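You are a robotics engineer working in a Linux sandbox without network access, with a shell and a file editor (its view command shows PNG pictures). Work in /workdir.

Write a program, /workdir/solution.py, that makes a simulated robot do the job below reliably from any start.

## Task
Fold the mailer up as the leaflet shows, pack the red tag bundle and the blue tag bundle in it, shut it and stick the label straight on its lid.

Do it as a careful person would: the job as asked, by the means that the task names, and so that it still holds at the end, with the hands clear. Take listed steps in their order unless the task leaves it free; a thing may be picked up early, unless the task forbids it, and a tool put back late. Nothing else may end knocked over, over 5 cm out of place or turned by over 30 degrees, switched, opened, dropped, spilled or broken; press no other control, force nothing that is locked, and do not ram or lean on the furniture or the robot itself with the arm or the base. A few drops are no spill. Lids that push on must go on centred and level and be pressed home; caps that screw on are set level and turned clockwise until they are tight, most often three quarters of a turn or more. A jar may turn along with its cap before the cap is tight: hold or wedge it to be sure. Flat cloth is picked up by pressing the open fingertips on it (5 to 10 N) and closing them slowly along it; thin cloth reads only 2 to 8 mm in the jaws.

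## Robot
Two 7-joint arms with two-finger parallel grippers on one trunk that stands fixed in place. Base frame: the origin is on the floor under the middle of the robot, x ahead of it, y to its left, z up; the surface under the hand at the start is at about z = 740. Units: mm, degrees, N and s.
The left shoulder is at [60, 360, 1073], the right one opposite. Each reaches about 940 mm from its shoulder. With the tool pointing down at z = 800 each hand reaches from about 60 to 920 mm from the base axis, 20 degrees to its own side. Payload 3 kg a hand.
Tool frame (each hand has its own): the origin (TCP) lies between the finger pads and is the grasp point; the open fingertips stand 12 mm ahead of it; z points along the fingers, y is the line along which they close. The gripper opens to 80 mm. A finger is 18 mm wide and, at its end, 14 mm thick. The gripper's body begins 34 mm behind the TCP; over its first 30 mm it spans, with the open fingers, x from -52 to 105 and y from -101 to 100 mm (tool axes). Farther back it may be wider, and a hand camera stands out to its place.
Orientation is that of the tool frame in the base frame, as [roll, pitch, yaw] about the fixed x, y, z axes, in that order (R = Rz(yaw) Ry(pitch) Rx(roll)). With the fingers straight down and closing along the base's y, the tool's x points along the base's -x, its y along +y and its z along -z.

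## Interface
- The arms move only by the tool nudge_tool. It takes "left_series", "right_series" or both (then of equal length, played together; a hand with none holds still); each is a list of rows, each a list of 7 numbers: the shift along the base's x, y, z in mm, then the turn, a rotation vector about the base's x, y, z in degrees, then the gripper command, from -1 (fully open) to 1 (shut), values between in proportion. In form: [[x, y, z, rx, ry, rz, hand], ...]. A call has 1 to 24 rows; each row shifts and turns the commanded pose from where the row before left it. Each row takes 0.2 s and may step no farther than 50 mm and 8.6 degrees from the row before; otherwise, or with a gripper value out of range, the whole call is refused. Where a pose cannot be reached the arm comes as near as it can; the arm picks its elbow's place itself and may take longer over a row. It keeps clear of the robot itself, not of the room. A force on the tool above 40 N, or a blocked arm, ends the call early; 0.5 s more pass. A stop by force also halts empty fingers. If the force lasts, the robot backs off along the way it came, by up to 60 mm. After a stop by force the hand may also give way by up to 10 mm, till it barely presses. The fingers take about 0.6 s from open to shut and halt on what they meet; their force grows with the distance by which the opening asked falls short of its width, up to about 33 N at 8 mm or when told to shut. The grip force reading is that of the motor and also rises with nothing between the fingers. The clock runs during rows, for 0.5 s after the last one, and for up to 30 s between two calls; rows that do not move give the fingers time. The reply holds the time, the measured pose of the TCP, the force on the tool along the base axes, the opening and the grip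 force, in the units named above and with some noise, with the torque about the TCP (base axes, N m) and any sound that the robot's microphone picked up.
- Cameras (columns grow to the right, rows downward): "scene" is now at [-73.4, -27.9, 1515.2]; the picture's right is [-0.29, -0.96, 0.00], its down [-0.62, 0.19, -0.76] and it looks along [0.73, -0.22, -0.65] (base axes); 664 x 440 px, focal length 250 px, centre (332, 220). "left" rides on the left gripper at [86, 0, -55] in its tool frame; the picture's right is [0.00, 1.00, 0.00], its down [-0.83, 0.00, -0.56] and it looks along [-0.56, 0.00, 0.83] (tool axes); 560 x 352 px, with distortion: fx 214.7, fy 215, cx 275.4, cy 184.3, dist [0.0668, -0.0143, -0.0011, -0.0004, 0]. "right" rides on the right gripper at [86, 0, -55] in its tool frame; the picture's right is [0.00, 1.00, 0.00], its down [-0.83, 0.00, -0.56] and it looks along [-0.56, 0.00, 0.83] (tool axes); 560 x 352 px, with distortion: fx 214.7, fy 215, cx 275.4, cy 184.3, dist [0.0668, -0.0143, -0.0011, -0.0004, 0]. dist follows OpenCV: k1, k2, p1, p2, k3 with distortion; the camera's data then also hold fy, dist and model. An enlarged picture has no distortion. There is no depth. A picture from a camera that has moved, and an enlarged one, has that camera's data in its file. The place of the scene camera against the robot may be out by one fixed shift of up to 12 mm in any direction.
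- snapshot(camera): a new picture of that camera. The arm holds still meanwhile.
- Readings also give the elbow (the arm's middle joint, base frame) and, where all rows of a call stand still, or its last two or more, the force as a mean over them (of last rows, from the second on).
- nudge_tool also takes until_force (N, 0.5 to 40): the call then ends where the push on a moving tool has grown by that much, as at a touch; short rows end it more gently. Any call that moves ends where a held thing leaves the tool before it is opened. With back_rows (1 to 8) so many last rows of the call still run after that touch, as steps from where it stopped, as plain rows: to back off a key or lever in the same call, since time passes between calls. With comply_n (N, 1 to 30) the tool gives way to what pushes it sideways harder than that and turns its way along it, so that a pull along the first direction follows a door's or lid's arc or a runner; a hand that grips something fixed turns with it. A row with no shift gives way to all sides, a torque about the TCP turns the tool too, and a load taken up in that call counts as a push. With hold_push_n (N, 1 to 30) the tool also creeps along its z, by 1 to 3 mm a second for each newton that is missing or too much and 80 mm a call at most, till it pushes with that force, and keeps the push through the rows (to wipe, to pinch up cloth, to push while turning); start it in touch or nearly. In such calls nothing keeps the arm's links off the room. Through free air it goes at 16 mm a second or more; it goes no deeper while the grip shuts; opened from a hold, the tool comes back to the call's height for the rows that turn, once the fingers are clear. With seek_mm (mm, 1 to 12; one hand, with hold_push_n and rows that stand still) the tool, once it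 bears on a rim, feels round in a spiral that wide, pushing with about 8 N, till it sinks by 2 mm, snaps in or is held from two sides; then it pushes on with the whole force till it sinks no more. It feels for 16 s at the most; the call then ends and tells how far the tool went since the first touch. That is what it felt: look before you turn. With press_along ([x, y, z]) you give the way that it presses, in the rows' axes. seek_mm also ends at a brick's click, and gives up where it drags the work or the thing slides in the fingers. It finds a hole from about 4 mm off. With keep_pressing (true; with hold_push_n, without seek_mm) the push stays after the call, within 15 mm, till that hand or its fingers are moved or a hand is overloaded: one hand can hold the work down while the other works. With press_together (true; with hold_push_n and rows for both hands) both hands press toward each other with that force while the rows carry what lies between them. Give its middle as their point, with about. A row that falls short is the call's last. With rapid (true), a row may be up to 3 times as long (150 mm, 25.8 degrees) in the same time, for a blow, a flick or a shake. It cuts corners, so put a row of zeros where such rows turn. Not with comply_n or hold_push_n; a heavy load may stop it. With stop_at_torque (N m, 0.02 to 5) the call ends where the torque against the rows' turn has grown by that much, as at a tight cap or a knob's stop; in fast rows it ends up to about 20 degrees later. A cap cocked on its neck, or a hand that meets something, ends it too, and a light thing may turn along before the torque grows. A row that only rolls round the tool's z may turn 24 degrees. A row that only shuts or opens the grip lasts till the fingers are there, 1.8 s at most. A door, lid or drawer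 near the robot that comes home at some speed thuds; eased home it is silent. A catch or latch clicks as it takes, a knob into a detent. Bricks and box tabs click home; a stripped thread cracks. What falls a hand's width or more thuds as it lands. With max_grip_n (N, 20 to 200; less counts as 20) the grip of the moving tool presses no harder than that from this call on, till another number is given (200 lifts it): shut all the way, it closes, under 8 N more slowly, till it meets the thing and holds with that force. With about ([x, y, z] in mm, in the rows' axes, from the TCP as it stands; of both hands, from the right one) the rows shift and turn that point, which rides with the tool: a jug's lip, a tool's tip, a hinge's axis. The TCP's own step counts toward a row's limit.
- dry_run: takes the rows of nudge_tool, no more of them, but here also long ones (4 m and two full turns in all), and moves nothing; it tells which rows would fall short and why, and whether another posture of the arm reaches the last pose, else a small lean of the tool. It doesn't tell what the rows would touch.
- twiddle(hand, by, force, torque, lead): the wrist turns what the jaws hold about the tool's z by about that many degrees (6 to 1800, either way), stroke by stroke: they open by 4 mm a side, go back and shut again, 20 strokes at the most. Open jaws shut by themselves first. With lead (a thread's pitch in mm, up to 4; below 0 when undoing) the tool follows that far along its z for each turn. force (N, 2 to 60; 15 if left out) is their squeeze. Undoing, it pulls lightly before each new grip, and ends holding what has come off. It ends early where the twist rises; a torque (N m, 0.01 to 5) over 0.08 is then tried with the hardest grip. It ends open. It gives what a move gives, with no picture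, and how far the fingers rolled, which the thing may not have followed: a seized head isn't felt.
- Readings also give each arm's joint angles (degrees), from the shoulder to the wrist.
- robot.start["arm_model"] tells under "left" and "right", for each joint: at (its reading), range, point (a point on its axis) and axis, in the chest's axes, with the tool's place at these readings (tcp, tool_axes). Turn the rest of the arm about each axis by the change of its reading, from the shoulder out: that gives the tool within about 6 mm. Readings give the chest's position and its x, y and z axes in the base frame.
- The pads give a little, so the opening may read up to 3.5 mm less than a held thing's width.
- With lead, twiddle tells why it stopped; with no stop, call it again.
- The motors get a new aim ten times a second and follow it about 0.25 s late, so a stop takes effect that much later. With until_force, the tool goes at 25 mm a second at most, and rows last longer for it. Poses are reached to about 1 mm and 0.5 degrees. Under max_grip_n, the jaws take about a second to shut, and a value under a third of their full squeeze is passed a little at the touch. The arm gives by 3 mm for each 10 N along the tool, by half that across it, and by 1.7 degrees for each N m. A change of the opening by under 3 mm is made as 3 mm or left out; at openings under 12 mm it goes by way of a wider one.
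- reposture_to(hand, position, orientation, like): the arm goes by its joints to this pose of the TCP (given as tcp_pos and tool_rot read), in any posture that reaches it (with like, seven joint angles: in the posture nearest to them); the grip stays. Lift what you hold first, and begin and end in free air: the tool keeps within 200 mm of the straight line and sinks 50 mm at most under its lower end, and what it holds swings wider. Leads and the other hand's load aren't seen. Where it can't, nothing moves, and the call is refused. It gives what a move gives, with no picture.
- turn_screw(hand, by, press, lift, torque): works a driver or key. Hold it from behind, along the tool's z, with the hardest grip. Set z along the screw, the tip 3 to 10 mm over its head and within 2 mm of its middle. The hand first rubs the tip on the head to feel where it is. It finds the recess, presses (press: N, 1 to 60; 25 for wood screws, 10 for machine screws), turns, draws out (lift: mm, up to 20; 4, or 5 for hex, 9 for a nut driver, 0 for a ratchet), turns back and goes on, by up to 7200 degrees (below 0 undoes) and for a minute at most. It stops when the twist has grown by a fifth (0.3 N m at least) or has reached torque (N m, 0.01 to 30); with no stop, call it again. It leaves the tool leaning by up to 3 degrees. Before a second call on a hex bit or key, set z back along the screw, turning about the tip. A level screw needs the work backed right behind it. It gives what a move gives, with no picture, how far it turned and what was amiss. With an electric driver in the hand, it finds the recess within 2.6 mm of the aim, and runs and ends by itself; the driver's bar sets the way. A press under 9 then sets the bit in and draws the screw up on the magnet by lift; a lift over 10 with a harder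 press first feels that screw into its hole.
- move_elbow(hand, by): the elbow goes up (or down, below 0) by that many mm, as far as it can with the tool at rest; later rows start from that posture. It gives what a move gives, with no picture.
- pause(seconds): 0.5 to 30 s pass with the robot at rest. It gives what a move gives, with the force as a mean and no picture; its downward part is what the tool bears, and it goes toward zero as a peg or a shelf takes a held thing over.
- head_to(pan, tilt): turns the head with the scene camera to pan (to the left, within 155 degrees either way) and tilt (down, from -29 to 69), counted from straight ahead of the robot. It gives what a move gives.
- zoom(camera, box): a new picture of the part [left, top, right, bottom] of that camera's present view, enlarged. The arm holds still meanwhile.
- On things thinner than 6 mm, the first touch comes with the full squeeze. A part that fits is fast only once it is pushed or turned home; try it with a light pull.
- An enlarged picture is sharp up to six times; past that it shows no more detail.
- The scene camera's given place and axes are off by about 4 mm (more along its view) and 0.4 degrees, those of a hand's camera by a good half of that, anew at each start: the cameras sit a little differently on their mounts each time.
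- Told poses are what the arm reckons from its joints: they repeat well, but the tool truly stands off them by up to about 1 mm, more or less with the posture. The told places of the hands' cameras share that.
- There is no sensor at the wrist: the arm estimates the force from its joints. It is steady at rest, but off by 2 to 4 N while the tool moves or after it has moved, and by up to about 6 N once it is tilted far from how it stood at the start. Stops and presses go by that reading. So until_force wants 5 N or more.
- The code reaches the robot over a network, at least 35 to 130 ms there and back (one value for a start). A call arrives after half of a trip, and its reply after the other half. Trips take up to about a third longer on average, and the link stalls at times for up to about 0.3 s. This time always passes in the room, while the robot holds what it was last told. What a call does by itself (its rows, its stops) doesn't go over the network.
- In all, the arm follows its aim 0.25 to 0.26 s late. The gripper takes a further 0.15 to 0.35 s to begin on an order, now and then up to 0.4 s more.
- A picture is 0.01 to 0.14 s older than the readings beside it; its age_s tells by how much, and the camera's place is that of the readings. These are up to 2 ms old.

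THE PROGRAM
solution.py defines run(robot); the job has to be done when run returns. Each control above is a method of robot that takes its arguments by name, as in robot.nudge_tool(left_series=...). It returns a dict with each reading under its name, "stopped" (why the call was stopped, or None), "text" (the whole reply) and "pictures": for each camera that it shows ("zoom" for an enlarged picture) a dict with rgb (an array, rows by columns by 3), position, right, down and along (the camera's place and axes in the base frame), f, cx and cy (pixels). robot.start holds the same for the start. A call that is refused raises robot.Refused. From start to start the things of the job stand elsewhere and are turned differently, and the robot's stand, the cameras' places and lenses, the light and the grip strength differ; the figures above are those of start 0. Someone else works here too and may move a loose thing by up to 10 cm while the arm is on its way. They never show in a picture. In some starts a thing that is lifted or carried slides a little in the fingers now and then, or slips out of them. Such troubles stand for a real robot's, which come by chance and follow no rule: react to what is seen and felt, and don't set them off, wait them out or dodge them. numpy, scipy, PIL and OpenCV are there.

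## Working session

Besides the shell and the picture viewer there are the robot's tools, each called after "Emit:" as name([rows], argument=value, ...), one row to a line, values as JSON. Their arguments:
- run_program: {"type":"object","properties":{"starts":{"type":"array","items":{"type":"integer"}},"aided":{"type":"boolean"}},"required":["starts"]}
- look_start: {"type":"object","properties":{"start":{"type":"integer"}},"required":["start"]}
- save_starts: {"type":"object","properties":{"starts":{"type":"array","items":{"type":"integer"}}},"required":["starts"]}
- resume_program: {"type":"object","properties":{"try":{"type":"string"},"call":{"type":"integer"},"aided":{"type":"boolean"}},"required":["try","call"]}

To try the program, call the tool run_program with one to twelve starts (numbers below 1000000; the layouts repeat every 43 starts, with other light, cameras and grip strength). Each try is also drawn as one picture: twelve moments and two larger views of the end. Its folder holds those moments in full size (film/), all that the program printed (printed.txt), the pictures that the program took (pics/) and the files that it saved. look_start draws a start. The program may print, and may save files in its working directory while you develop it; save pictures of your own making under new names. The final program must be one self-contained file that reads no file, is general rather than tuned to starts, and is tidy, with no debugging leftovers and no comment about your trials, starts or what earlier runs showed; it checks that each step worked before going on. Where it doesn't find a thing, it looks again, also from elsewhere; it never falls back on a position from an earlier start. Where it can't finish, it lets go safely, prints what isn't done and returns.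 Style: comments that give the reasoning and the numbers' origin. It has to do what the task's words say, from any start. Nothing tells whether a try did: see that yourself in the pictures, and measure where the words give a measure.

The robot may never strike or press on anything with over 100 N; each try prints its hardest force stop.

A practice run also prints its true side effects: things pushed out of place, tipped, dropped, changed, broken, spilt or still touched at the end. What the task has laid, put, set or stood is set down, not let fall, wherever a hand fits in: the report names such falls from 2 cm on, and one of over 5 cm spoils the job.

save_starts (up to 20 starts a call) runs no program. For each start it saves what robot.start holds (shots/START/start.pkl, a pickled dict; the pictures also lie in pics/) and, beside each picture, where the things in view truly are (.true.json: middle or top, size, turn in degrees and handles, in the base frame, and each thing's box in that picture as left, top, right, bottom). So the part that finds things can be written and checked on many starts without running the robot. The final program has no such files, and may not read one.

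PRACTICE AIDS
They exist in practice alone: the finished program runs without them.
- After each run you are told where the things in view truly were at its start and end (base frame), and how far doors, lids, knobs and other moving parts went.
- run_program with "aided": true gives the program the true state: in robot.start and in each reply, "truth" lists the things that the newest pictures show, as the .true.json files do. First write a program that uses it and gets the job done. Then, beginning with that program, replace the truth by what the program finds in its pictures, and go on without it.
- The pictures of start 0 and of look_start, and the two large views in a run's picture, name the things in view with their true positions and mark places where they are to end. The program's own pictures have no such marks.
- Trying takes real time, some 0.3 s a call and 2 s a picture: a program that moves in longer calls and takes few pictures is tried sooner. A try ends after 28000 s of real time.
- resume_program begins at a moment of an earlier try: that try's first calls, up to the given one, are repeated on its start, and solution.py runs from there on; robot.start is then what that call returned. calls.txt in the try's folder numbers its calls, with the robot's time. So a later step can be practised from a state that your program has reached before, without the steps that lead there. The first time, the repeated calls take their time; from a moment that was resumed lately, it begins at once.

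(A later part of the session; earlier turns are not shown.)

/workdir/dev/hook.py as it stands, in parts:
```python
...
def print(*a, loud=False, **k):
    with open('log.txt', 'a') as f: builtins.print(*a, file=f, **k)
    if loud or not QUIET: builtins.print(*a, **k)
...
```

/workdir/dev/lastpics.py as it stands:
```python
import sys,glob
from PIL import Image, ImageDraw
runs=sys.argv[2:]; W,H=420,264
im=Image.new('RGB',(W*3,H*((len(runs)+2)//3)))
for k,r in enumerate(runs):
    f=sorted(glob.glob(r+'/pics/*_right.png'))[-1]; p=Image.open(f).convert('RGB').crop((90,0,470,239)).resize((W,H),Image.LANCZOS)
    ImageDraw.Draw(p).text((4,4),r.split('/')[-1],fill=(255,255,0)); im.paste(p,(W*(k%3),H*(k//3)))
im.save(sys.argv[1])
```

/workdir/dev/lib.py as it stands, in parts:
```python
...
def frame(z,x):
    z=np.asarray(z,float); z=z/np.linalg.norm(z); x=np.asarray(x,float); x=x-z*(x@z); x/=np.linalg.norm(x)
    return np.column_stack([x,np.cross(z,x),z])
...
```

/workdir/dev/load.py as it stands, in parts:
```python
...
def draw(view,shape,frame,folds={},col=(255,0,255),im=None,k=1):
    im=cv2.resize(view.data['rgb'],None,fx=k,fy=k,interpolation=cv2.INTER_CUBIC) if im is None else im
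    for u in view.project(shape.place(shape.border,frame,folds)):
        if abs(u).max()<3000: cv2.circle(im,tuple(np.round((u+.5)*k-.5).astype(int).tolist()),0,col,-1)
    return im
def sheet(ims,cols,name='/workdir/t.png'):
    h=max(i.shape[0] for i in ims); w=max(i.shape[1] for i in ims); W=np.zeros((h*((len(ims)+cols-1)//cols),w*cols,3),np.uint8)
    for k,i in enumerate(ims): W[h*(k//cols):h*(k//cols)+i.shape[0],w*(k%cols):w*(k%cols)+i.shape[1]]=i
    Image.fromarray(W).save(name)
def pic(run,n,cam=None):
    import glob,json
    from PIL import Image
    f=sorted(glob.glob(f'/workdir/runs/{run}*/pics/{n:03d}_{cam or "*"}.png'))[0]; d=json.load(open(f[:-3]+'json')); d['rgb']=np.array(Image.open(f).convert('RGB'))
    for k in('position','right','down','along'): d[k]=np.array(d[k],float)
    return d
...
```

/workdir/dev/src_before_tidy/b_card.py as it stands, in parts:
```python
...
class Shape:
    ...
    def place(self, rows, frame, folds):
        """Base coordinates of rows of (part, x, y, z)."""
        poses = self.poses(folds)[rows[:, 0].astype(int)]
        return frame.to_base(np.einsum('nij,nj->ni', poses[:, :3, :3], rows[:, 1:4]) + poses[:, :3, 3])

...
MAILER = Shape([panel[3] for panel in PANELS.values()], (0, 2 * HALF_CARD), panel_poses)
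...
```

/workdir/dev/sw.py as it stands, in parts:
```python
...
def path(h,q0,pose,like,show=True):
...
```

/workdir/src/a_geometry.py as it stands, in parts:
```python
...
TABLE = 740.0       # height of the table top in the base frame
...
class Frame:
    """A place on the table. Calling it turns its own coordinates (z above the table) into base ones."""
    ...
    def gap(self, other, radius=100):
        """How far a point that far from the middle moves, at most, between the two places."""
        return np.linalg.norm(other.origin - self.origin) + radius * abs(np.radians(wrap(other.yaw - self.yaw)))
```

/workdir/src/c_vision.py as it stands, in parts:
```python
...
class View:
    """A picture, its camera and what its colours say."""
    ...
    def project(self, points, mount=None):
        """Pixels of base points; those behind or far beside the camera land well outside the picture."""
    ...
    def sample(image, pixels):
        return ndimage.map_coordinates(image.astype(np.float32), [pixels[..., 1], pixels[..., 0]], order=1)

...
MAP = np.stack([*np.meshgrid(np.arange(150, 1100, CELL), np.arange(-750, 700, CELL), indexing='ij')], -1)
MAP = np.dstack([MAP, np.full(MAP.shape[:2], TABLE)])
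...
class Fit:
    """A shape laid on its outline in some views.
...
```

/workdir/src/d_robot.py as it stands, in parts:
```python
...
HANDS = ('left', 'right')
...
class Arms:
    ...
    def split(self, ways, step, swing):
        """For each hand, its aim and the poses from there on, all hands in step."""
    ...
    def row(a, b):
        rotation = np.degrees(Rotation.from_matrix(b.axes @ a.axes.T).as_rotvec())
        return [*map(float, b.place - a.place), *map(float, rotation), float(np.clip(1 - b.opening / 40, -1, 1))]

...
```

View /workdir/dev/last_223.png

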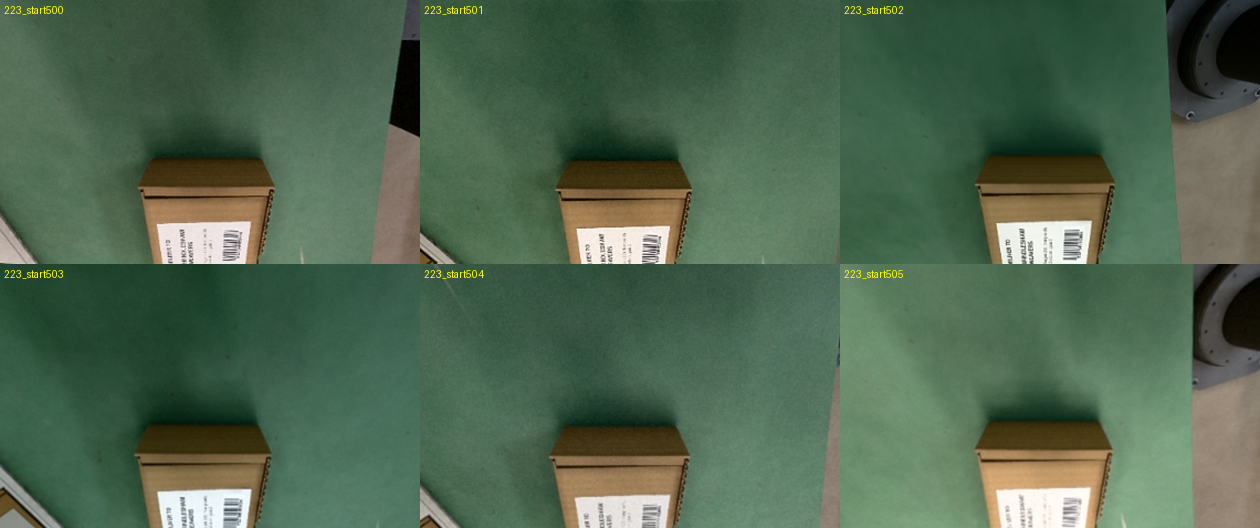

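Emit:
run_program(starts=[506,507,508,509,510,511])

```text
start 506: the program ran to its end; ended at 749 s after 372 calls; force stops 0; side effects: none; picture: runs/224_start506/film.png
truly, at the start (base frame, mm): mailer middle [642.0, 30.0, 741.0], turned 157.0 degrees; red tag bundle middle [541.0, 202.0, 748.0], turned -155.0 degrees; mailer inside top [641.0, 26.0, 743.0], turned 157.0 degrees; blue tag bundle middle [670.0, 255.0, 748.0], turned 73.0 degrees; label middle [650.0, -345.0, 815.0], turned -120.0 degrees; mailer right front ear middle [575.0, 147.0, 741.0], turned to -0.0 degrees (shut 90.0, open 0.0); mailer left lid wing middle [667.0, -160.0, 741.0], turned to 0.0 degrees (shut 90.0, open 0.0); mailer lid middle [578.0, -121.0, 741.0], turned to -0.0 degrees (shut 90.0, open 0.0); mailer tuck flap middle [547.0, -191.0, 741.0], turned to -0.0 degrees (shut 90.0, open 0.0); mailer left back ear middle [710.0, -88.0, 741.0], turned to 0.0 degrees (shut 90.0, open 0.0); mailer front wall middle [675.0, 105.0, 741.0], turned to 0.0 degrees (shut 90.0, open 0.0); mailer right wall top middle [506.0, 88.0, 741.0], turned to 0.0 degrees (shut 90.0, open 0.0); mailer right outer wall middle [535.0, 76.0, 741.0], turned to -0.0 degrees (shut 90.0, open 0.0); mailer right inner wall middle [477.0, 101.0, 741.0], turned to 0.0 degrees (shut 90.0, open 0.0); mailer back wall middle [610.0, -46.0, 741.0], turned to -0.0 degrees (shut 90.0, open 0.0); label feeder middle [685.0, -365.0, 777.0], turned -120.0 degrees
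truly, at the end (base frame, mm): mailer middle [603.0, -60.0, 741.0], turned -108.0 degrees; red tag bundle middle [597.0, -91.0, 751.0], turned 161.0 degrees; mailer inside top [607.0, -62.0, 743.0], turned -108.0 degrees; blue tag bundle middle [618.0, -33.0, 751.0], turned 161.0 degrees; label middle [598.0, -81.0, 798.0], turned -108.0 degrees; head plate middle [590.0, 497.0, 758.0], turned 0.0 degrees; plate rest middle [590.0, 536.0, 746.0], turned -90.0 degrees; stripper plate middle [590.0, 575.0, 756.0], turned 0.0 degrees; label feeder middle [685.0, -365.0, 777.0], turned -120.0 degrees; mailer right wall top middle [577.0, -141.0, 799.0], turned to 89.3 degrees (shut 90.0, open 0.0); mailer right outer wall middle [576.0, -144.0, 770.0], turned to 89.5 degrees (shut 90.0, open 0.0); mailer right front ear middle [548.0, -132.0, 769.0], turned to 89.5 degrees (shut 90.0, open 0.0); mailer right lid wing middle [580.0, -134.0, 775.0], turned to 88.9 degrees (shut 90.0, open 0.0); mailer right inner wall middle [578.0, -138.0, 771.0], turned to 90.0 degrees (shut 90.0, open 0.0); mailer right back ear middle [605.0, -150.0, 768.0], turned to 89.5 degrees (shut 90.0, open 0.0); punch block middle [625.0, 670.0, 762.0], turned -90.0 degrees
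truly, parts that move: mailer right front ear turns from 90 (shut) to 0 (open) degrees: -0 at the start, -71.3 to 139.7 on the way, 89.5 at the end; mailer left lid wing turns from 90 (shut) to 0 (open) degrees: 0 at the start, -1.3 to 156.5 on the way, 88.9 at the end; mailer lid turns from 90 (shut) to 0 (open) degrees: -0 at the start, -46.4 to 91.5 on the way, 91.5 at the end; mailer tuck flap turns from 90 (shut) to 0 (open) degrees: -0 at the start, -15.7 to 115.4 on the way, 88 at the end; mailer left back ear turns from 90 (shut) to 0 (open) degrees: 0 at the start, -1.2 to 133.9 on the way, 89.5 at the end; mailer front wall turns from 90 (shut) to 0 (open) degrees: 0 at the start, 0 to 160.8 on the way, 89.3 at the end; mailer right wall top turns from 90 (shut) to 0 (open) degrees: 0 at the start, -2.5 to 93.4 on the way, 89.3 at the end; mailer right outer wall turns from 90 (shut) to 0 (open) degrees: -0 at the start, -5.9 to 90.4 on the way, 89.5 at the end

start 507: the program ran to its end; ended at 705 s after 337 calls; force stops 0; side effects: none; picture: runs/224_start507/film.png
truly, at the start (base frame, mm): mailer middle [488.0, -70.0, 741.0], turned -65.0 degrees; red tag bundle middle [451.0, 339.0, 748.0], turned 71.0 degrees; mailer inside top [492.0, -68.0, 743.0], turned -65.0 degrees; blue tag bundle middle [739.0, 231.0, 748.0], turned 16.0 degrees; label middle [650.0, -269.0, 815.0], turned -83.0 degrees; label feeder middle [690.0, -263.0, 777.0], turned -83.0 degrees; mailer right back ear middle [607.0, -134.0, 741.0], turned to 0.0 degrees (shut 90.0, open 0.0); mailer right outer wall middle [537.0, -176.0, 741.0], turned to -0.0 degrees (shut 90.0, open 0.0); mailer right wall top middle [550.0, -205.0, 741.0], turned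 to 0.0 degrees (shut 90.0, open 0.0); mailer right inner wall middle [563.0, -233.0, 741.0], turned to 0.0 degrees (shut 90.0, open 0.0); mailer right front ear middle [460.0, -202.0, 741.0], turned to -0.0 degrees (shut 90.0, open 0.0); mailer right lid wing middle [678.0, -90.0, 741.0], turned to 0.0 degrees (shut 90.0, open 0.0); mailer back wall middle [563.0, -35.0, 741.0], turned to -0.0 degrees (shut 90.0, open 0.0); mailer left lid wing middle [597.0, 88.0, 741.0], turned to 0.0 degrees (shut 90.0, open 0.0); mailer lid middle [637.0, -1.0, 741.0], turned to -0.0 degrees (shut 90.0, open 0.0); mailer front wall middle [414.0, -104.0, 741.0], turned to 0.0 degrees (shut 90.0, open 0.0)
truly, at the end (base frame, mm): mailer middle [616.0, 15.0, 741.0], turned -110.0 degrees; red tag bundle middle [609.0, -15.0, 751.0], turned 158.0 degrees; mailer inside top [619.0, 13.0, 743.0], turned -110.0 degrees; blue tag bundle middle [630.0, 41.0, 751.0], turned -21.0 degrees; label middle [609.0, -3.0, 799.0], turned -110.0 degrees; head plate middle [540.0, 497.0, 758.0], turned 0.0 degrees; plate rest middle [540.0, 536.0, 746.0], turned -90.0 degrees; stripper plate middle [540.0, 575.0, 756.0], turned 0.0 degrees; hole punch middle [485.0, 670.0, 770.0], turned -90.0 degrees; stop pin middle [620.0, 670.0, 788.0], turned -90.0 degrees; punch block middle [575.0, 670.0, 762.0], turned -90.0 degrees; label feeder middle [690.0, -263.0, 777.0], turned -83.0 degrees; stop pin middle [665.0, 670.0, 788.0], turned -90.0 degrees; mailer right wall top middle [586.0, -65.0, 799.0], turned to 89.5 degrees (shut 90.0, open 0.0); mailer right outer wall middle [585.0, -68.0, 770.0], turned to 89.5 degrees (shut 90.0, open 0.0); mailer right front ear middle [557.0, -54.0, 769.0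], turned to 89.5 degrees (shut 90.0, open 0.0)
truly, parts that move: mailer right back ear turns from 90 (shut) to 0 (open) degrees: 0 at the start, -7.4 to 128.2 on the way, 89.5 at the end; mailer right outer wall turns from 90 (shut) to 0 (open) degrees: -0 at the start, -5.7 to 90.4 on the way, 89.5 at the end; mailer right wall top turns from 90 (shut) to 0 (open) degrees: 0 at the start, -2.6 to 95.6 on the way, 89.5 at the end; mailer right inner wall turns from 90 (shut) to 0 (open) degrees: 0 at the start, -2.2 to 102.3 on the way, 89.8 at the end; mailer right front ear turns from 90 (shut) to 0 (open) degrees: -0 at the start, -65 to 144 on the way, 89.5 at the end; mailer right lid wing turns from 90 (shut) to 0 (open) degrees: 0 at the start, -1.4 to 157 on the way, 88.9 at the end; mailer back wall turns from 90 (shut) to 0 (open) degrees: -0 at the start, -0 to 91.3 on the way, 91 at the end; mailer left lid wing turns from 90 (shut) to 0 (open) degrees: 0 at the start, -1.2 to 159.9 on the way, 90.3 at the end

start 508: the program ran to its end; ended at 851 s after 410 calls; force stops 2, the hardest at 40 N; side effects: none; picture: runs/224_start508/film.png
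truly, at the start (base frame, mm): mailer middle [684.0, -133.0, 741.0], turned 6.0 degrees; red tag bundle middle [765.0, 275.0, 748.0], turned 85.0 degrees; mailer inside top [684.0, -129.0, 743.0], turned 6.0 degrees; blue tag bundle middle [541.0, 167.0, 748.0], turned -75.0 degrees; label middle [618.0, -477.0, 815.0], turned -61.0 degrees; label feeder middle [654.0, -457.0, 777.0], turned -61.0 degrees; mailer tuck flap middle [660.0, 106.0, 741.0], turned to -0.0 degrees (shut 90.0, open 0.0); mailer left lid wing middle [571.0, 20.0, 741.0], turned to 0.0 degrees (shut 90.0, open 0.0); mailer left front ear middle [584.0, -225.0, 741.0], turned to -0.0 degrees (shut 90.0, open 0.0); mailer lid middle [668.0, 30.0, 741.0], turned to -0.0 degrees (shut 90.0, open 0.0); mailer front wall middle [692.0, -215.0, 741.0], turned to 0.0 degrees (shut 90.0, open 0.0); mailer left back ear middle [568.0, -63.0, 741.0], turned to 0.0 degrees (shut 90.0, open 0.0); mailer left wall top middle [536.0, -148.0, 741.0], turned to 0.0 degrees (shut 90.0, open 0.0); mailer left inner wall middle [505.0, -151.0, 741.0], turned to 0.0 degrees (shut 90.0, open 0.0); mailer left outer wall middle [568.0, -145.0, 741.0], turned to -0.0 degrees (shut 90.0, open 0.0); mailer back wall middle [676.0, -51.0, 741.0], turned to -0.0 degrees (shut 90.0, open 0.0)
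truly, at the end (base frame, mm): mailer middle [598.0, -30.0, 741.0], turned -103.0 degrees; red tag bundle middle [596.0, -61.0, 751.0], turned 168.0 degrees; mailer inside top [602.0, -31.0, 743.0], turned -103.0 degrees; blue tag bundle middle [609.0, -1.0, 751.0], turned -11.0 degrees; label middle [594.0, -52.0, 799.0], turned -103.0 degrees; head plate middle [640.0, 447.0, 758.0], turned 0.0 degrees; label feeder middle [654.0, -457.0, 777.0], turned -61.0 degrees; stripper plate middle [640.0, 525.0, 756.0], turned 0.0 degrees; hole punch middle [630.0, 620.0, 770.0], turned -90.0 degrees; plate rest middle [640.0, 486.0, 746.0], turned -90.0 degrees; hole punch middle [675.0, 620.0, 770.0], turned -90.0 degrees; mailer right wall top middle [580.0, -113.0, 799.0], turned to 88.4 degrees (shut 90.0, open 0.0); punch block middle [675.0, 620.0, 762.0], turned -90.0 degrees; stop pin middle [720.0, 620.0, 788.0], turned -90.0 degrees; mailer right outer wall middle [579.0, -117.0, 770.0], turned to 89.5 degrees (shut 90.0, open 0.0); mailer right front ear middle [550.0, -107.0, 769.0], turned to 89.5 degrees (shut 90.0, open 0.0)
truly, parts that move: mailer tuck flap turns from 90 (shut) to 0 (open) degrees: -0 at the start, -17.2 to 115.4 on the way, 88 at the end; mailer left lid wing turns from 90 (shut) to 0 (open) degrees: 0 at the start, -1.2 to 163.1 on the way, 91.3 at the end; mailer left front ear turns from 90 (shut) to 0 (open) degrees: -0 at the start, -59.5 to 155.6 on the way, 89.5 at the end; mailer lid turns from 90 (shut) to 0 (open) degrees: -0 at the start, -45.7 to 91.5 on the way, 91.5 at the end; mailer front wall turns from 90 (shut) to 0 (open) degrees: 0 at the start, 0 to 157.7 on the way, 89.3 at the end; mailer left back ear turns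 from 90 (shut) to 0 (open) degrees: 0 at the start, -1.2 to 131.9 on the way, 89.5 at the end; mailer left wall top turns from 90 (shut) to 0 (open) degrees: 0 at the start, -3.4 to 99.4 on the way, 89.6 at the end; mailer left inner wall turns from 90 (shut) to 0 (open) degrees: 0 at the start, -2.9 to 111.5 on the way, 89.6 at the end

start 509: the program ran to its end; ended at 735 s after 347 calls; force stops 2, the hardest at 40 N; side effects: none; picture: runs/224_start509/film.png
truly, at the start (base frame, mm): mailer middle [616.0, -176.0, 741.0], turned -109.0 degrees; red tag bundle middle [647.0, 236.0, 748.0], turned -16.0 degrees; mailer inside top [620.0, -177.0, 743.0], turned -109.0 degrees; blue tag bundle middle [697.0, 64.0, 748.0], turned -164.0 degrees; label middle [563.0, -539.0, 815.0], turned -69.0 degrees; label feeder middle [601.0, -524.0, 777.0], turned -69.0 degrees; mailer right inner wall middle [558.0, -346.0, 741.0], turned to 0.0 degrees (shut 90.0, open 0.0); mailer right wall top middle [568.0, -317.0, 741.0], turned to 0.0 degrees (shut 90.0, open 0.0); mailer right outer wall middle [578.0, -286.0, 741.0], turned to -0.0 degrees (shut 90.0, open 0.0); mailer right front ear middle [504.0, -252.0, 741.0], turned to -0.0 degrees (shut 90.0, open 0.0); mailer left inner wall middle [674.0, -5.0, 741.0], turned to 0.0 degrees (shut 90.0, open 0.0); mailer right back ear middle [658.0, -304.0, 741.0], turned to 0.0 degrees (shut 90.0, open 0.0); mailer left wall top middle [664.0, -35.0, 741.0], turned to 0.0 degrees (shut 90.0, open 0.0); mailer left outer wall middle [653.0, -65.0, 741.0], turned to -0.0 degrees (shut 90.0, open 0.0); mailer left front ear middle [574.0, -47.0, 741.0], turned to -0.0 degrees (shut 90.0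, open 0.0); mailer right lid wing middle [740.0, -321.0, 741.0], turned to 0.0 degrees (shut 90.0, open 0.0)
truly, at the end (base frame, mm): mailer middle [595.0, -58.0, 741.0], turned -109.0 degrees; red tag bundle middle [590.0, -89.0, 751.0], turned -19.0 degrees; mailer inside top [599.0, -60.0, 743.0], turned -109.0 degrees; blue tag bundle middle [609.0, -33.0, 751.0], turned 161.0 degrees; label middle [589.0, -80.0, 798.0], turned -110.0 degrees; hole punch middle [585.0, 570.0, 770.0], turned -90.0 degrees; hole punch middle [630.0, 570.0, 770.0], turned -90.0 degrees; stripper plate middle [640.0, 475.0, 756.0], turned 0.0 degrees; label feeder middle [600.0, -525.0, 777.0], turned -69.0 degrees; head plate middle [640.0, 397.0, 758.0], turned 0.0 degrees; plate rest middle [640.0, 436.0, 746.0], turned -90.0 degrees; hole punch middle [675.0, 570.0, 770.0], turned -90.0 degrees; mailer right wall top middle [568.0, -139.0, 799.0], turned to 89.4 degrees (shut 90.0, open 0.0); punch block middle [675.0, 570.0, 762.0], turned -90.0 degrees; mailer right outer wall middle [567.0, -142.0, 770.0], turned to 89.5 degrees (shut 90.0, open 0.0); stop pin middle [720.0, 570.0, 788.0], turned -90.0 degrees
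truly, parts that move: mailer right inner wall turns from 90 (shut) to 0 (open) degrees: 0 at the start, -0.9 to 102.9 on the way, 89.9 at the end; mailer right wall top turns from 90 (shut) to 0 (open) degrees: 0 at the start, -1.2 to 91.6 on the way, 89.4 at the end; mailer right outer wall turns from 90 (shut) to 0 (open) degrees: -0 at the start, -4.3 to 90.4 on the way, 89.5 at the end; mailer right front ear turns from 90 (shut) to 0 (open) degrees: -0 at the start, -56 to 142.5 on the way, 89.5 at the end; mailer left inner wall turns from 90 (shut) to 0 (open) degrees: 0 at the start, -1.2 to 109.2 on the way, 89.8 at the end; mailer right back ear turns from 90 (shut) to 0 (open) degrees: 0 at the start, -7.7 to 130.9 on the way, 89.5 at the end; mailer left wall top turns from 90 (shut) to 0 (open) degrees: 0 at the start, -1.6 to 99.4 on the way, 89.5 at the end; mailer left outer wall turns from 90 (shut) to 0 (open) degrees: -0 at the start, -7.1 to 90.4 on the way, 89.5 at the end

start 510: the program ran to its end; ended at 706 s after 337 calls; force stops 1, the hardest at 40 N; side effects: order label is still touched; picture: runs/224_start510/film.png
truly, at the start (base frame, mm): mailer middle [568.0, -24.0, 741.0], turned -107.0 degrees; red tag bundle middle [760.0, 146.0, 748.0], turned -170.0 degrees; mailer inside top [572.0, -25.0, 743.0], turned -107.0 degrees; blue tag bundle middle [622.0, 377.0, 748.0], turned -140.0 degrees; label middle [598.0, -354.0, 815.0], turned -58.0 degrees; label feeder middle [632.0, -332.0, 777.0], turned -58.0 degrees; mailer left front ear middle [523.0, 104.0, 741.0], turned to -0.0 degrees (shut 90.0, open 0.0); mailer left inner wall middle [622.0, 148.0, 741.0], turned to 0.0 degrees (shut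 90.0, open 0.0); mailer left wall top middle [612.0, 118.0, 741.0], turned to 0.0 degrees (shut 90.0, open 0.0); mailer left outer wall middle [603.0, 88.0, 741.0], turned to -0.0 degrees (shut 90.0, open 0.0); mailer right back ear middle [614.0, -152.0, 741.0], turned to 0.0 degrees (shut 90.0, open 0.0); mailer right inner wall middle [515.0, -196.0, 741.0], turned to 0.0 degrees (shut 90.0, open 0.0); mailer right wall top middle [524.0, -166.0, 741.0], turned to 0.0 degrees (shut 90.0, open 0.0); mailer right lid wing middle [696.0, -166.0, 741.0], turned to 0.0 degrees (shut 90.0, open 0.0); mailer right outer wall middle [534.0, -136.0, 741.0], turned to -0.0 degrees (shut 90.0, open 0.0); mailer front wall middle [490.0, 0.0, 741.0], turned to 0.0 degrees (shut 90.0, open 0.0)
truly, at the end (base frame, mm): mailer middle [601.0, -57.0, 741.0], turned -109.0 degrees; red tag bundle middle [597.0, -86.0, 751.0], turned 159.0 degrees; mailer inside top [605.0, -58.0, 743.0], turned -109.0 degrees; blue tag bundle middle [617.0, -30.0, 751.0], turned 161.0 degrees; label middle [578.0, -41.0, 968.0], turned -110.0 degrees; mailer lid middle [602.0, -57.0, 796.0], turned to 91.5 degrees (shut 90.0, open 0.0); mailer left wall top middle [629.0, 23.0, 799.0], turned to 88.8 degrees (shut 90.0, open 0.0); mailer right wall top middle [573.0, -138.0, 799.0], turned to 88.2 degrees (shut 90.0, open 0.0); mailer front wall middle [550.0, -39.0, 770.0], turned to 89.5 degrees (shut 90.0, open 0.0); mailer tuck flap middle [553.0, -40.0, 769.0], turned to 88.0 degrees (shut 90.0, open 0.0); mailer left lid wing middle [628.0, 16.0, 775.0], turned to 88.9 degrees (shut 90.0, open 0.0); mailer left front ear middle [601.0, 33.0, 769.0], turned to 89.5 degrees (shut 90.0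, open 0.0); mailer left inner wall middle [628.0, 20.0, 771.0], turned to 90.5 degrees (shut 90.0, open 0.0); mailer right lid wing middle [576.0, -130.0, 775.0], turned to 88.9 degrees (shut 90.0, open 0.0); mailer left outer wall middle [631.0, 26.0, 770.0], turned to 89.5 degrees (shut 90.0, open 0.0); mailer right front ear middle [544.0, -127.0, 769.0], turned to 89.5 degrees (shut 90.0, open 0.0)
truly, parts that move: mailer left front ear turns from 90 (shut) to 0 (open) degrees: -0 at the start, -61 to 149.4 on the way, 89.5 at the end; mailer left inner wall turns from 90 (shut) to 0 (open) degrees: 0 at the start, -1.9 to 109.1 on the way, 90.5 at the end; mailer left wall top turns from 90 (shut) to 0 (open) degrees: 0 at the start, -2.4 to 99.3 on the way, 88.8 at the end; mailer left outer wall turns from 90 (shut) to 0 (open) degrees: -0 at the start, -5.4 to 90.4 on the way, 89.5 at the end; mailer right back ear turns from 90 (shut) to 0 (open) degrees: 0 at the start, -8.7 to 130.9 on the way, 89.5 at the end; mailer right inner wall turns from 90 (shut) to 0 (open) degrees: 0 at the start, -1.7 to 103.9 on the way, 91.1 at the end; mailer right wall top turns from 90 (shut) to 0 (open) degrees: 0 at the start, -2.2 to 98.1 on the way, 88.2 at the end; mailer right lid wing turns from 90 (shut) to 0 (open) degrees: 0 at the start, -1.3 to 156 on the way, 88.9 at the end
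Stopped: the box does not stay in its place. Not done: the label.

start 511: the program ran to its end; ended at 739 s after 357 calls; force stops 0; side effects: none; picture: runs/224_start511/film.png
truly, at the start (base frame, mm): mailer middle [437.0, -99.0, 741.0], turned -55.0 degrees; red tag bundle middle [378.0, 174.0, 748.0], turned 42.0 degrees; mailer inside top [440.0, -96.0, 743.0], turned -55.0 degrees; blue tag bundle middle [551.0, 240.0, 748.0], turned 172.0 degrees; label middle [624.0, -447.0, 815.0], turned -115.0 degrees; mailer left lid wing middle [517.0, 75.0, 741.0], turned to 0.0 degrees (shut 90.0, open 0.0); mailer right inner wall middle [539.0, -247.0, 741.0], turned to 0.0 degrees (shut 90.0, open 0.0); label feeder middle [660.0, -464.0, 777.0], turned -115.0 degrees; mailer right wall top middle [522.0, -221.0, 741.0], turned to 0.0 degrees (shut 90.0, open 0.0); mailer tuck flap middle [635.0, 38.0, 741.0], turned to -0.0 degrees (shut 90.0, open 0.0); head plate middle [490.0, 397.0, 758.0], turned 0.0 degrees; mailer right outer wall middle [504.0, -195.0, 741.0], turned to -0.0 degrees (shut 90.0, open 0.0); mailer right front ear middle [432.0, -234.0, 741.0], turned to -0.0 degrees (shut 90.0, open 0.0); mailer left back ear middle [442.0, 37.0, 741.0], turned to 0.0 degrees (shut 90.0, open 0.0); mailer lid middle [572.0, -6.0, 741.0], turned to -0.0 degrees (shut 90.0, open 0.0); mailer right back ear middle [565.0, -142.0, 741.0], turned to 0.0 degrees (shut 90.0, open 0.0)
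truly, at the end (base frame, mm): mailer middle [559.0, -61.0, 741.0], turned -109.0 degrees; red tag bundle middle [554.0, -92.0, 751.0], turned 161.0 degrees; mailer inside top [563.0, -62.0, 743.0], turned -109.0 degrees; blue tag bundle middle [574.0, -35.0, 751.0], turned 162.0 degrees; label middle [552.0, -78.0, 798.0], turned -109.0 degrees; hole punch middle [480.0, 570.0, 770.0], turned -90.0 degrees; hole punch middle [525.0, 570.0, 770.0], turned -90.0 degrees; stripper plate middle [490.0, 475.0, 756.0], turned 0.0 degrees; stop pin middle [570.0, 570.0, 788.0], turned -90.0 degrees; head plate middle [490.0, 397.0, 758.0], turned 0.0 degrees; plate rest middle [490.0, 436.0, 746.0], turned -90.0 degrees; punch block middle [525.0, 570.0, 762.0], turned -90.0 degrees; stop pin middle [615.0, 570.0, 788.0], turned -90.0 degrees; mailer right wall top middle [531.0, -142.0, 799.0], turned to 89.0 degrees (shut 90.0, open 0.0); label feeder middle [660.0, -464.0, 777.0], turned -115.0 degrees; mailer right outer wall middle [530.0, -145.0, 770.0], turned to 89.5 degrees (shut 90.0, open 0.0)
truly, parts that move: mailer left lid wing turns from 90 (shut) to 0 (open) degrees: 0 at the start, -1.1 to 157.2 on the way, 88.9 at the end; mailer right inner wall turns from 90 (shut) to 0 (open) degrees: 0 at the start, -0.8 to 111.5 on the way, 90.3 at the end; mailer right wall top turns from 90 (shut) to 0 (open) degrees: 0 at the start, -1.1 to 98.4 on the way, 89 at the end; mailer tuck flap turns from 90 (shut) to 0 (open) degrees: -0 at the start, -16.4 to 119.1 on the way, 88 at the end; mailer right outer wall turns from 90 (shut) to 0 (open) degrees: -0 at the start, -4.4 to 90.4 on the way, 89.5 at the end; mailer right front ear turns from 90 (shut) to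 0 (open) degrees: -0 at the start, -72.8 to 145.5 on the way, 89.5 at the end; mailer left back ear turns from 90 (shut) to 0 (open) degrees: 0 at the start, -1.2 to 129.5 on the way, 89.5 at the end; mailer lid turns from 90 (shut) to 0 (open) degrees: -0 at the start, -46.3 to 91.5 on the way, 91.5 at the end
```

```bash
cd /workdir; sed -i 's/crop((90,0,470,239))/crop((115,130,435,331))/' dev/lastpics.py; python3 dev/lastpics.py dev/last_224.png runs/223_start50* runs/224_start5*; for d in runs/224_start5*; do echo "== $d"; cat $d/printed.txt; done
```

```text
== runs/224_start506
== runs/224_start507
== runs/224_start508
== runs/224_start509
== runs/224_start510
Stopped: the box does not stay in its place. Not done: the label.
== runs/224_start511
```

View /workdir/dev/last_224.png

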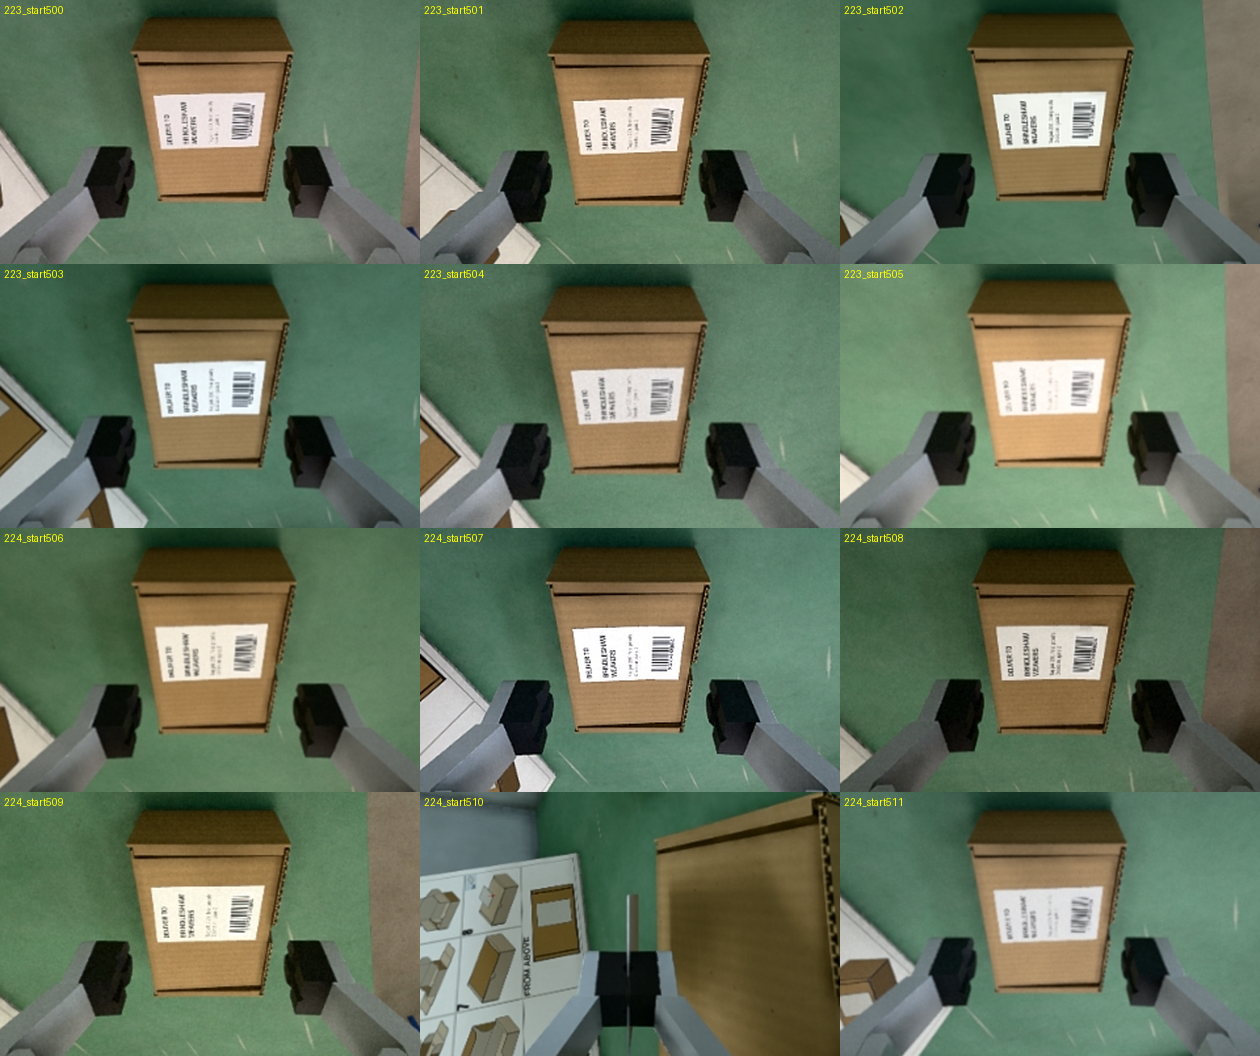

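```bash
cd /workdir; tail -32 runs/224_start510/calls.txt; ls runs/224_start510/pics | grep png | tail -14; cat dev/load.py; cat dev/mont.py
```

```text
306 637.0 s nudge_tool
307 642.4 s nudge_tool
308 645.3 s nudge_tool
309 648.3 s nudge_tool
310 649.7 s nudge_tool
311 649.7 s snapshot
312 654.8 s reposture_to
313 658.7 s nudge_tool
314 658.7 s snapshot
315 661.8 s reposture_to
316 665.5 s reposture_to
317 666.7 s nudge_tool
318 666.8 s snapshot
319 668.0 s nudge_tool
320 671.6 s reposture_to
321 675.5 s nudge_tool
322 675.6 s snapshot
323 678.0 s reposture_to
324 681.8 s reposture_to
325 683.0 s nudge_tool
326 683.0 s snapshot
327 684.3 s nudge_tool
328 687.9 s reposture_to
329 691.0 s nudge_tool
330 691.1 s snapshot
331 694.2 s reposture_to
332 698.0 s reposture_to
333 699.2 s nudge_tool
334 699.2 s snapshot
335 700.4 s nudge_tool
336 703.2 s nudge_tool
337 705.5 s nudge_tool
314_left.png
321_left.png
326_right.png
330_right.png
344_right.png
347_right.png
350_right.png
359_right.png
362_left.png
366_right.png
371_left.png
375_right.png
379_left.png
383_right.png
import sys,time; sys.path.insert(0,'/workdir/dev')
from util import *
import glob
for _f in sorted(glob.glob('/workdir/src/[a-y]_*.py')): exec(compile(open(_f).read(),_f,'exec'))
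np.set_printoptions(precision=2,suppress=True,linewidth=170)
def draw(view,shape,frame,folds={},col=(255,0,255),im=None,k=1):
    im=cv2.resize(view.data['rgb'],None,fx=k,fy=k,interpolation=cv2.INTER_CUBIC) if im is None else im
    for u in view.project(shape.place(shape.border,frame,folds)):
        if abs(u).max()<3000: cv2.circle(im,tuple(np.round((u+.5)*k-.5).astype(int).tolist()),0,col,-1)
    return im
def sheet(ims,cols,name='/workdir/t.png'):
    h=max(i.shape[0] for i in ims); w=max(i.shape[1] for i in ims); W=np.zeros((h*((len(ims)+cols-1)//cols),w*cols,3),np.uint8)
    for k,i in enumerate(ims): W[h*(k//cols):h*(k//cols)+i.shape[0],w*(k%cols):w*(k%cols)+i.shape[1]]=i
    Image.fromarray(W).save(name)
def pic(run,n,cam=None):
    import glob,json
    from PIL import Image
    f=sorted(glob.glob(f'/workdir/runs/{run}*/pics/{n:03d}_{cam or "*"}.png'))[0]; d=json.load(open(f[:-3]+'json')); d['rgb']=np.array(Image.open(f).convert('RGB'))
    for k in('position','right','down','along'): d[k]=np.array(d[k],float)
    return d
def state(run,call):
    import pickle
    return pickle.load(open(sorted(glob.glob(f'/workdir/runs/{run}*/state_{call:03d}_*'))[-1],'rb'))
def view_of(run,n,s):
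    import os
    f=sorted(glob.glob(f'/workdir/runs/{run}*/pics/{n:03d}_*.png'))[0]; cam=os.path.basename(f)[4:-4]
    return View(pic(run,n),np.array(s['mounts'].get(cam,np.zeros(6))))
import sys,glob,os
from PIL import Image,ImageDraw
# mont.py run cols scale names...
run=sorted(glob.glob(f'/workdir/runs/{sys.argv[1]}*'))[-1]; cols=int(sys.argv[2]); sc=float(sys.argv[3])
names=sys.argv[4:]
fs=[]
for n in names: fs+=sorted(glob.glob(f'{run}/p_{n}.png'))
ims=[Image.open(f) for f in fs]
w=int(max(i.width for i in ims)*sc); h=int(max(i.height for i in ims)*sc)
W=Image.new('RGB',(w*cols,h*((len(ims)+cols-1)//cols)))
for k,(i,f) in enumerate(zip(ims,fs)):
    i=i.resize((int(i.width*sc),int(i.height*sc)),Image.LANCZOS); ImageDraw.Draw(i).text((4,2),os.path.basename(f)[2:-4],fill=(255,255,0)); W.paste(i,(w*(k%cols),h*(k//cols)))
W.save('/workdir/t.png')
```

```bash
cd /workdir; cat > /tmp/u.py <<'P'
import sys; sys.path.insert(0,'/workdir/dev')
from load import *
folds={'front':87,'back':90,'lid':90,'tuck':90,'right wing':88,'left wing':88}
for h in HANDS: folds.update({f'{h} {n}':90 for n in ('outer','top','inner','front ear','back ear')})
ims=[]
for nl,nr in ((362,366),(371,375),(379,383)):
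    vl=View(pic('224_start510',nl)); f=Fit([vl],MAILER,Frame(601,-57,-109),folds,{k:3 for k in folds},reaches=(24,12,6,3,2))
    print(nl,f.frame.x,f.frame.y,f.frame.yaw,f.support,f.bare)
    v=View(pic('224_start510',nr)); g=Fit([v],MAILER,f.frame,f.folds)
    print(nr,g.frame.x,g.frame.y,g.frame.yaw,g.support,g.bare,g.frame.gap(f.frame))
    ims+=[draw(vl,MAILER,f.frame,f.folds),draw(v,MAILER,g.frame,g.folds)]
m=np.zeros((352,560,3),np.uint8); m[v.card]=(200,120,40); m[v.table]=(0,160,0); ims=ims[-2:]+[m]
sheet(ims,2)
P
python3 /tmp/u.py
```

```text
362 598.8817244383415 -54.09512670224049 -109.3505683453303 305 0.0
366 598.8817244383415 -54.09512670224049 -109.3505683453303 0 0.0 0.0
371 599.5840507625854 -53.74343998221953 -109.51568081988304 299 0.0
375 599.5840507625854 -53.74343998221953 -109.51568081988304 0 0.0 0.0
379 599.1418171516464 -53.388687048072036 -109.41336779010722 322 0.0
383 599.1418171516464 -53.388687048072036 -109.41336779010722 0 0.0 0.0
```

View /workdir/t.png

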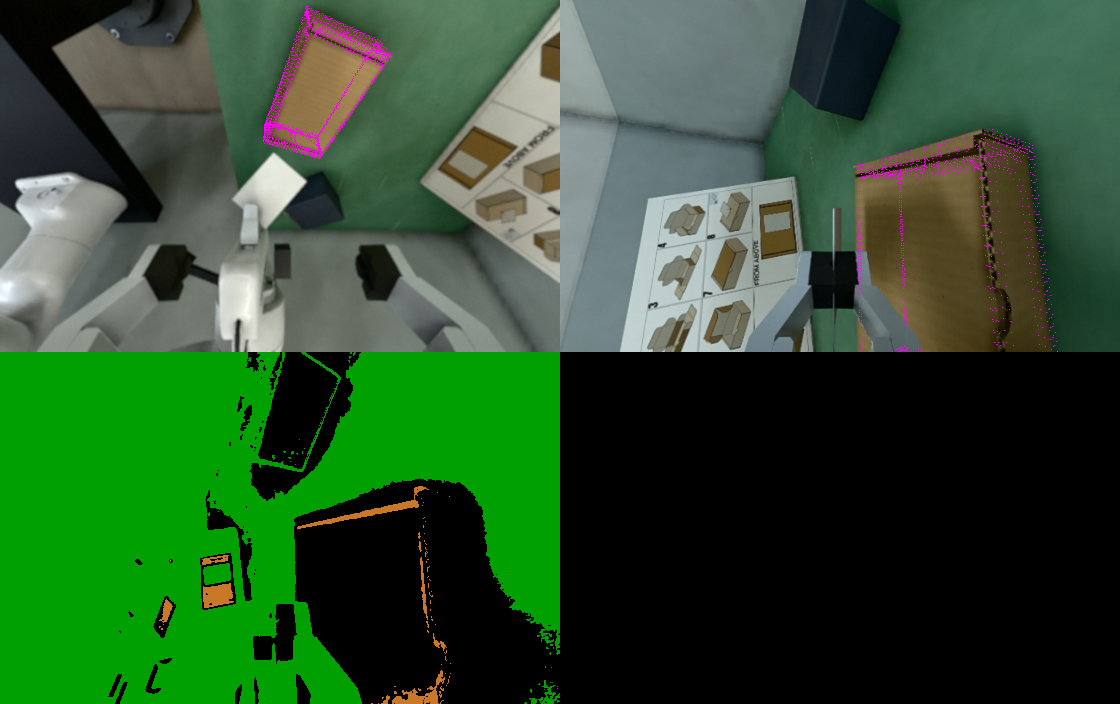

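```bash
cd /workdir; cat > dev/cast.py <<'P'
import sys; sys.path.insert(0,'/workdir/dev')
from load import *
import os,json
def load(f):
    d=json.load(open(f[:-3]+'json')); d['rgb']=np.array(Image.open(f).convert('RGB'))
    for k in('position','right','down','along'): d[k]=np.array(d[k],float)
    return d
def casts(d):
    v=View(d); r,g,b=np.moveaxis(v.rgb+6,2,0); red,blue=np.log(r/g),np.log(b/g)
    green=(red<-.12)&(blue<0)&(v.value>30); share=green.mean()
    if share<=.02: return share,(np.nan,)*2,0,(np.nan,)*2
    a=green&(g>=np.median(g[green])); old=(np.median(red[a]),np.median(blue[a]))
    s=green&(red+blue<-.4)
    if s.mean()<.005: return share,old,s.mean(),(np.nan,)*2
    a=s&(g>=np.median(g[s])); return share,old,s.mean(),(np.median(red[a]),np.median(blue[a]))
if __name__=='__main__':
    for f in sorted(glob.glob(f'/workdir/runs/{sys.argv[1]}/pics/*_{sys.argv[2]}.png')):
        c=casts(load(f)); print(os.path.basename(f),'%.2f (%.2f %.2f)   %.2f (%.2f %.2f)'%(c[0],*c[1],c[2],*c[3]))
P
python3 dev/cast.py 224_start510 right; ls runs/224_start510/pics/*.png | wc -l; du -sh runs; df -h /workdir | tail -1
```

```text
000_right.png 0.56 (-0.32 -0.19)   0.35 (-0.47 -0.24)
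042_right.png 0.28 (-0.44 -0.22)   0.20 (-0.44 -0.22)
051_right.png 0.23 (-0.43 -0.22)   0.19 (-0.43 -0.21)
054_right.png 0.25 (-0.44 -0.23)   0.18 (-0.44 -0.22)
063_right.png 0.36 (-0.44 -0.23)   0.29 (-0.44 -0.23)
073_right.png 0.28 (-0.43 -0.22)   0.25 (-0.43 -0.22)
076_right.png 0.43 (-0.44 -0.23)   0.40 (-0.44 -0.23)
083_right.png 0.09 (-0.41 -0.21)   0.05 (-0.41 -0.21)
127_right.png 0.69 (-0.46 -0.24)   0.66 (-0.46 -0.24)
138_right.png 0.69 (-0.46 -0.24)   0.66 (-0.46 -0.24)
156_right.png 0.71 (-0.45 -0.24)   0.67 (-0.46 -0.24)
166_right.png 0.70 (-0.46 -0.23)   0.67 (-0.46 -0.24)
186_right.png 0.38 (-0.49 -0.24)   0.36 (-0.49 -0.24)
190_right.png 0.35 (-0.43 -0.21)   0.29 (-0.43 -0.21)
249_right.png 0.38 (-0.51 -0.25)   0.36 (-0.51 -0.25)
261_right.png 0.62 (-0.42 -0.21)   0.51 (-0.42 -0.21)
265_right.png 0.34 (-0.48 -0.24)   0.31 (-0.48 -0.24)
286_right.png 0.37 (-0.50 -0.27)   0.33 (-0.50 -0.27)
289_right.png 0.36 (-0.53 -0.28)   0.32 (-0.53 -0.28)
309_right.png 0.37 (-0.50 -0.27)   0.33 (-0.50 -0.27)
312_right.png 0.36 (-0.51 -0.27)   0.33 (-0.51 -0.27)
326_right.png 0.64 (-0.42 -0.21)   0.54 (-0.42 -0.21)
330_right.png 0.34 (-0.48 -0.24)   0.31 (-0.48 -0.24)
344_right.png 0.39 (-0.45 -0.22)   0.37 (-0.45 -0.22)
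347_right.png 0.57 (-0.51 -0.27)   0.49 (-0.52 -0.27)
350_right.png 0.69 (-0.31 -0.13)   0.48 (-0.65 -0.35)
359_right.png 0.71 (-0.20 -0.07)   0.49 (-0.64 -0.35)
366_right.png 0.47 (-0.16 -0.03)   0.32 (-0.50 -0.24)
375_right.png 0.46 (-0.17 -0.03)   0.32 (-0.51 -0.24)
383_right.png 0.46 (-0.17 -0.04)   0.33 (-0.50 -0.24)
63
2.6G	runs
/dev/vda        252G  4.2G   77G   6% /
```

```bash
cd /workdir; cat > dev/cast2.py <<'P'
import sys; sys.path.insert(0,'/workdir/dev')
from load import *
import os,json,pickle,re
def load(f):
    d=json.load(open(f[:-3]+'json')); d['rgb']=np.array(Image.open(f).convert('RGB'))
    for k in('position','right','down','along'): d[k]=np.array(d[k],float)
    return d
def ratios(v):
    r,g,b=np.moveaxis(v.rgb+6,2,0); return np.log(r/g),np.log(b/g),g
AREA=np.array([(150,-550,TABLE),(780,-550,TABLE),(780,550,TABLE),(150,550,TABLE)],float)
def area(v):
    pts=MAP[::3,::3].reshape(-1,3); pts=pts[(pts[:,0]<790)&(abs(pts[:,1])<550)]
    u=np.round(v.project(pts)).astype(int); ok=(u>=0).all(1)&(u<(v.width,v.height)).all(1)
    return u[ok,1],u[ok,0]
def est(v,geo):
    red,blue,g=ratios(v); val=v.value
    if geo: i=area(v); red,blue,g,val=red[i],blue[i],g[i],val[i]
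    green=(red<-.12)&(blue<0)&(val>30)
    if (green.sum()<100 if geo else green.mean()<=.02): return None
    green&=g>=np.median(g[green]); return np.array([np.median(red[green]),np.median(blue[green])])
def recolour(v,cast):
    red,blue,_=ratios(v)
    if cast is not None: red,blue=red-cast[0]-.33,blue-cast[1]-.27
    v.table=(red<-.09)&(blue<-.07)&(blue>-.57)&(v.value>15); v.card=(red>.02)&(red<.7)&(blue<-.16)&(v.value>25)
    return red,blue
def run(r):
    calls=[l.split() for l in open(r+'/calls.txt')]; shots=[int(c[0]) for c in calls if c[3] in('snapshot','zoom')]
    fs=[f for f in sorted(glob.glob(r+'/pics/*.png')) if not os.path.basename(f).startswith('000')]
    if len(fs)!=len(shots): print(r,'mismatch',len(fs),len(shots)); return []
    states={}
    for f in glob.glob(r+'/state_*'):
        m=re.match(r'state_(\d+)_(measure|unmoved|follow_blank)\.',os.path.basename(f))
        if m: states[int(m[1])]=(m[2],pickle.load(open(f,'rb')))
    hist={'left':[],'right':[]}; out=[]
    for n,f in zip(shots,fs):
        cam=os.path.basename(f)[4:-4]
        if cam not in hist: continue
        d=load(f); v=View(d); old,geo=est(v,0),est(v,1)
        if old is not None: hist[cam].append(old)
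        if n not in states: continue
        kind,s=states[n]; v.mount=np.array(s['mounts'][cam]); row=[r[-12:],n,cam,kind]
        for c in (old,geo,np.median(hist[cam],0)):
            red,blue=recolour(v,c); fit=Fit([v],MAILER,Frame(*s['box']),s['folds'],reaches=(6,2))
            u=v.project(MAILER.place(MAILER.inside,fit.frame,fit.folds)); ok=(u>0).all(1)&(u<(559,237)).all(1)
            row.append((fit.support,round(float(fit.bare),3),round(float(v.sample(v.card,u[ok]).mean()),2) if ok.any() else -1))
        out.append(row)
    return out
if __name__=='__main__':
    from multiprocessing import Pool
    rs=sorted(r for k in range(214,220) for r in glob.glob(f'/workdir/runs/{k}_*'))
    with Pool(2) as p: res=sum(p.map(run,rs),[])
    pickle.dump(res,open('/tmp/cast2.pkl','wb')); print(len(res))
P
time OMP_NUM_THREADS=1 python3 dev/cast2.py
```

```text
/workdir/runs/215_start178 mismatch 4 80
/workdir/runs/217_start265 mismatch 8 15
815
real	0m58.456s
user	1m41.623s
sys	0m1.365s
```

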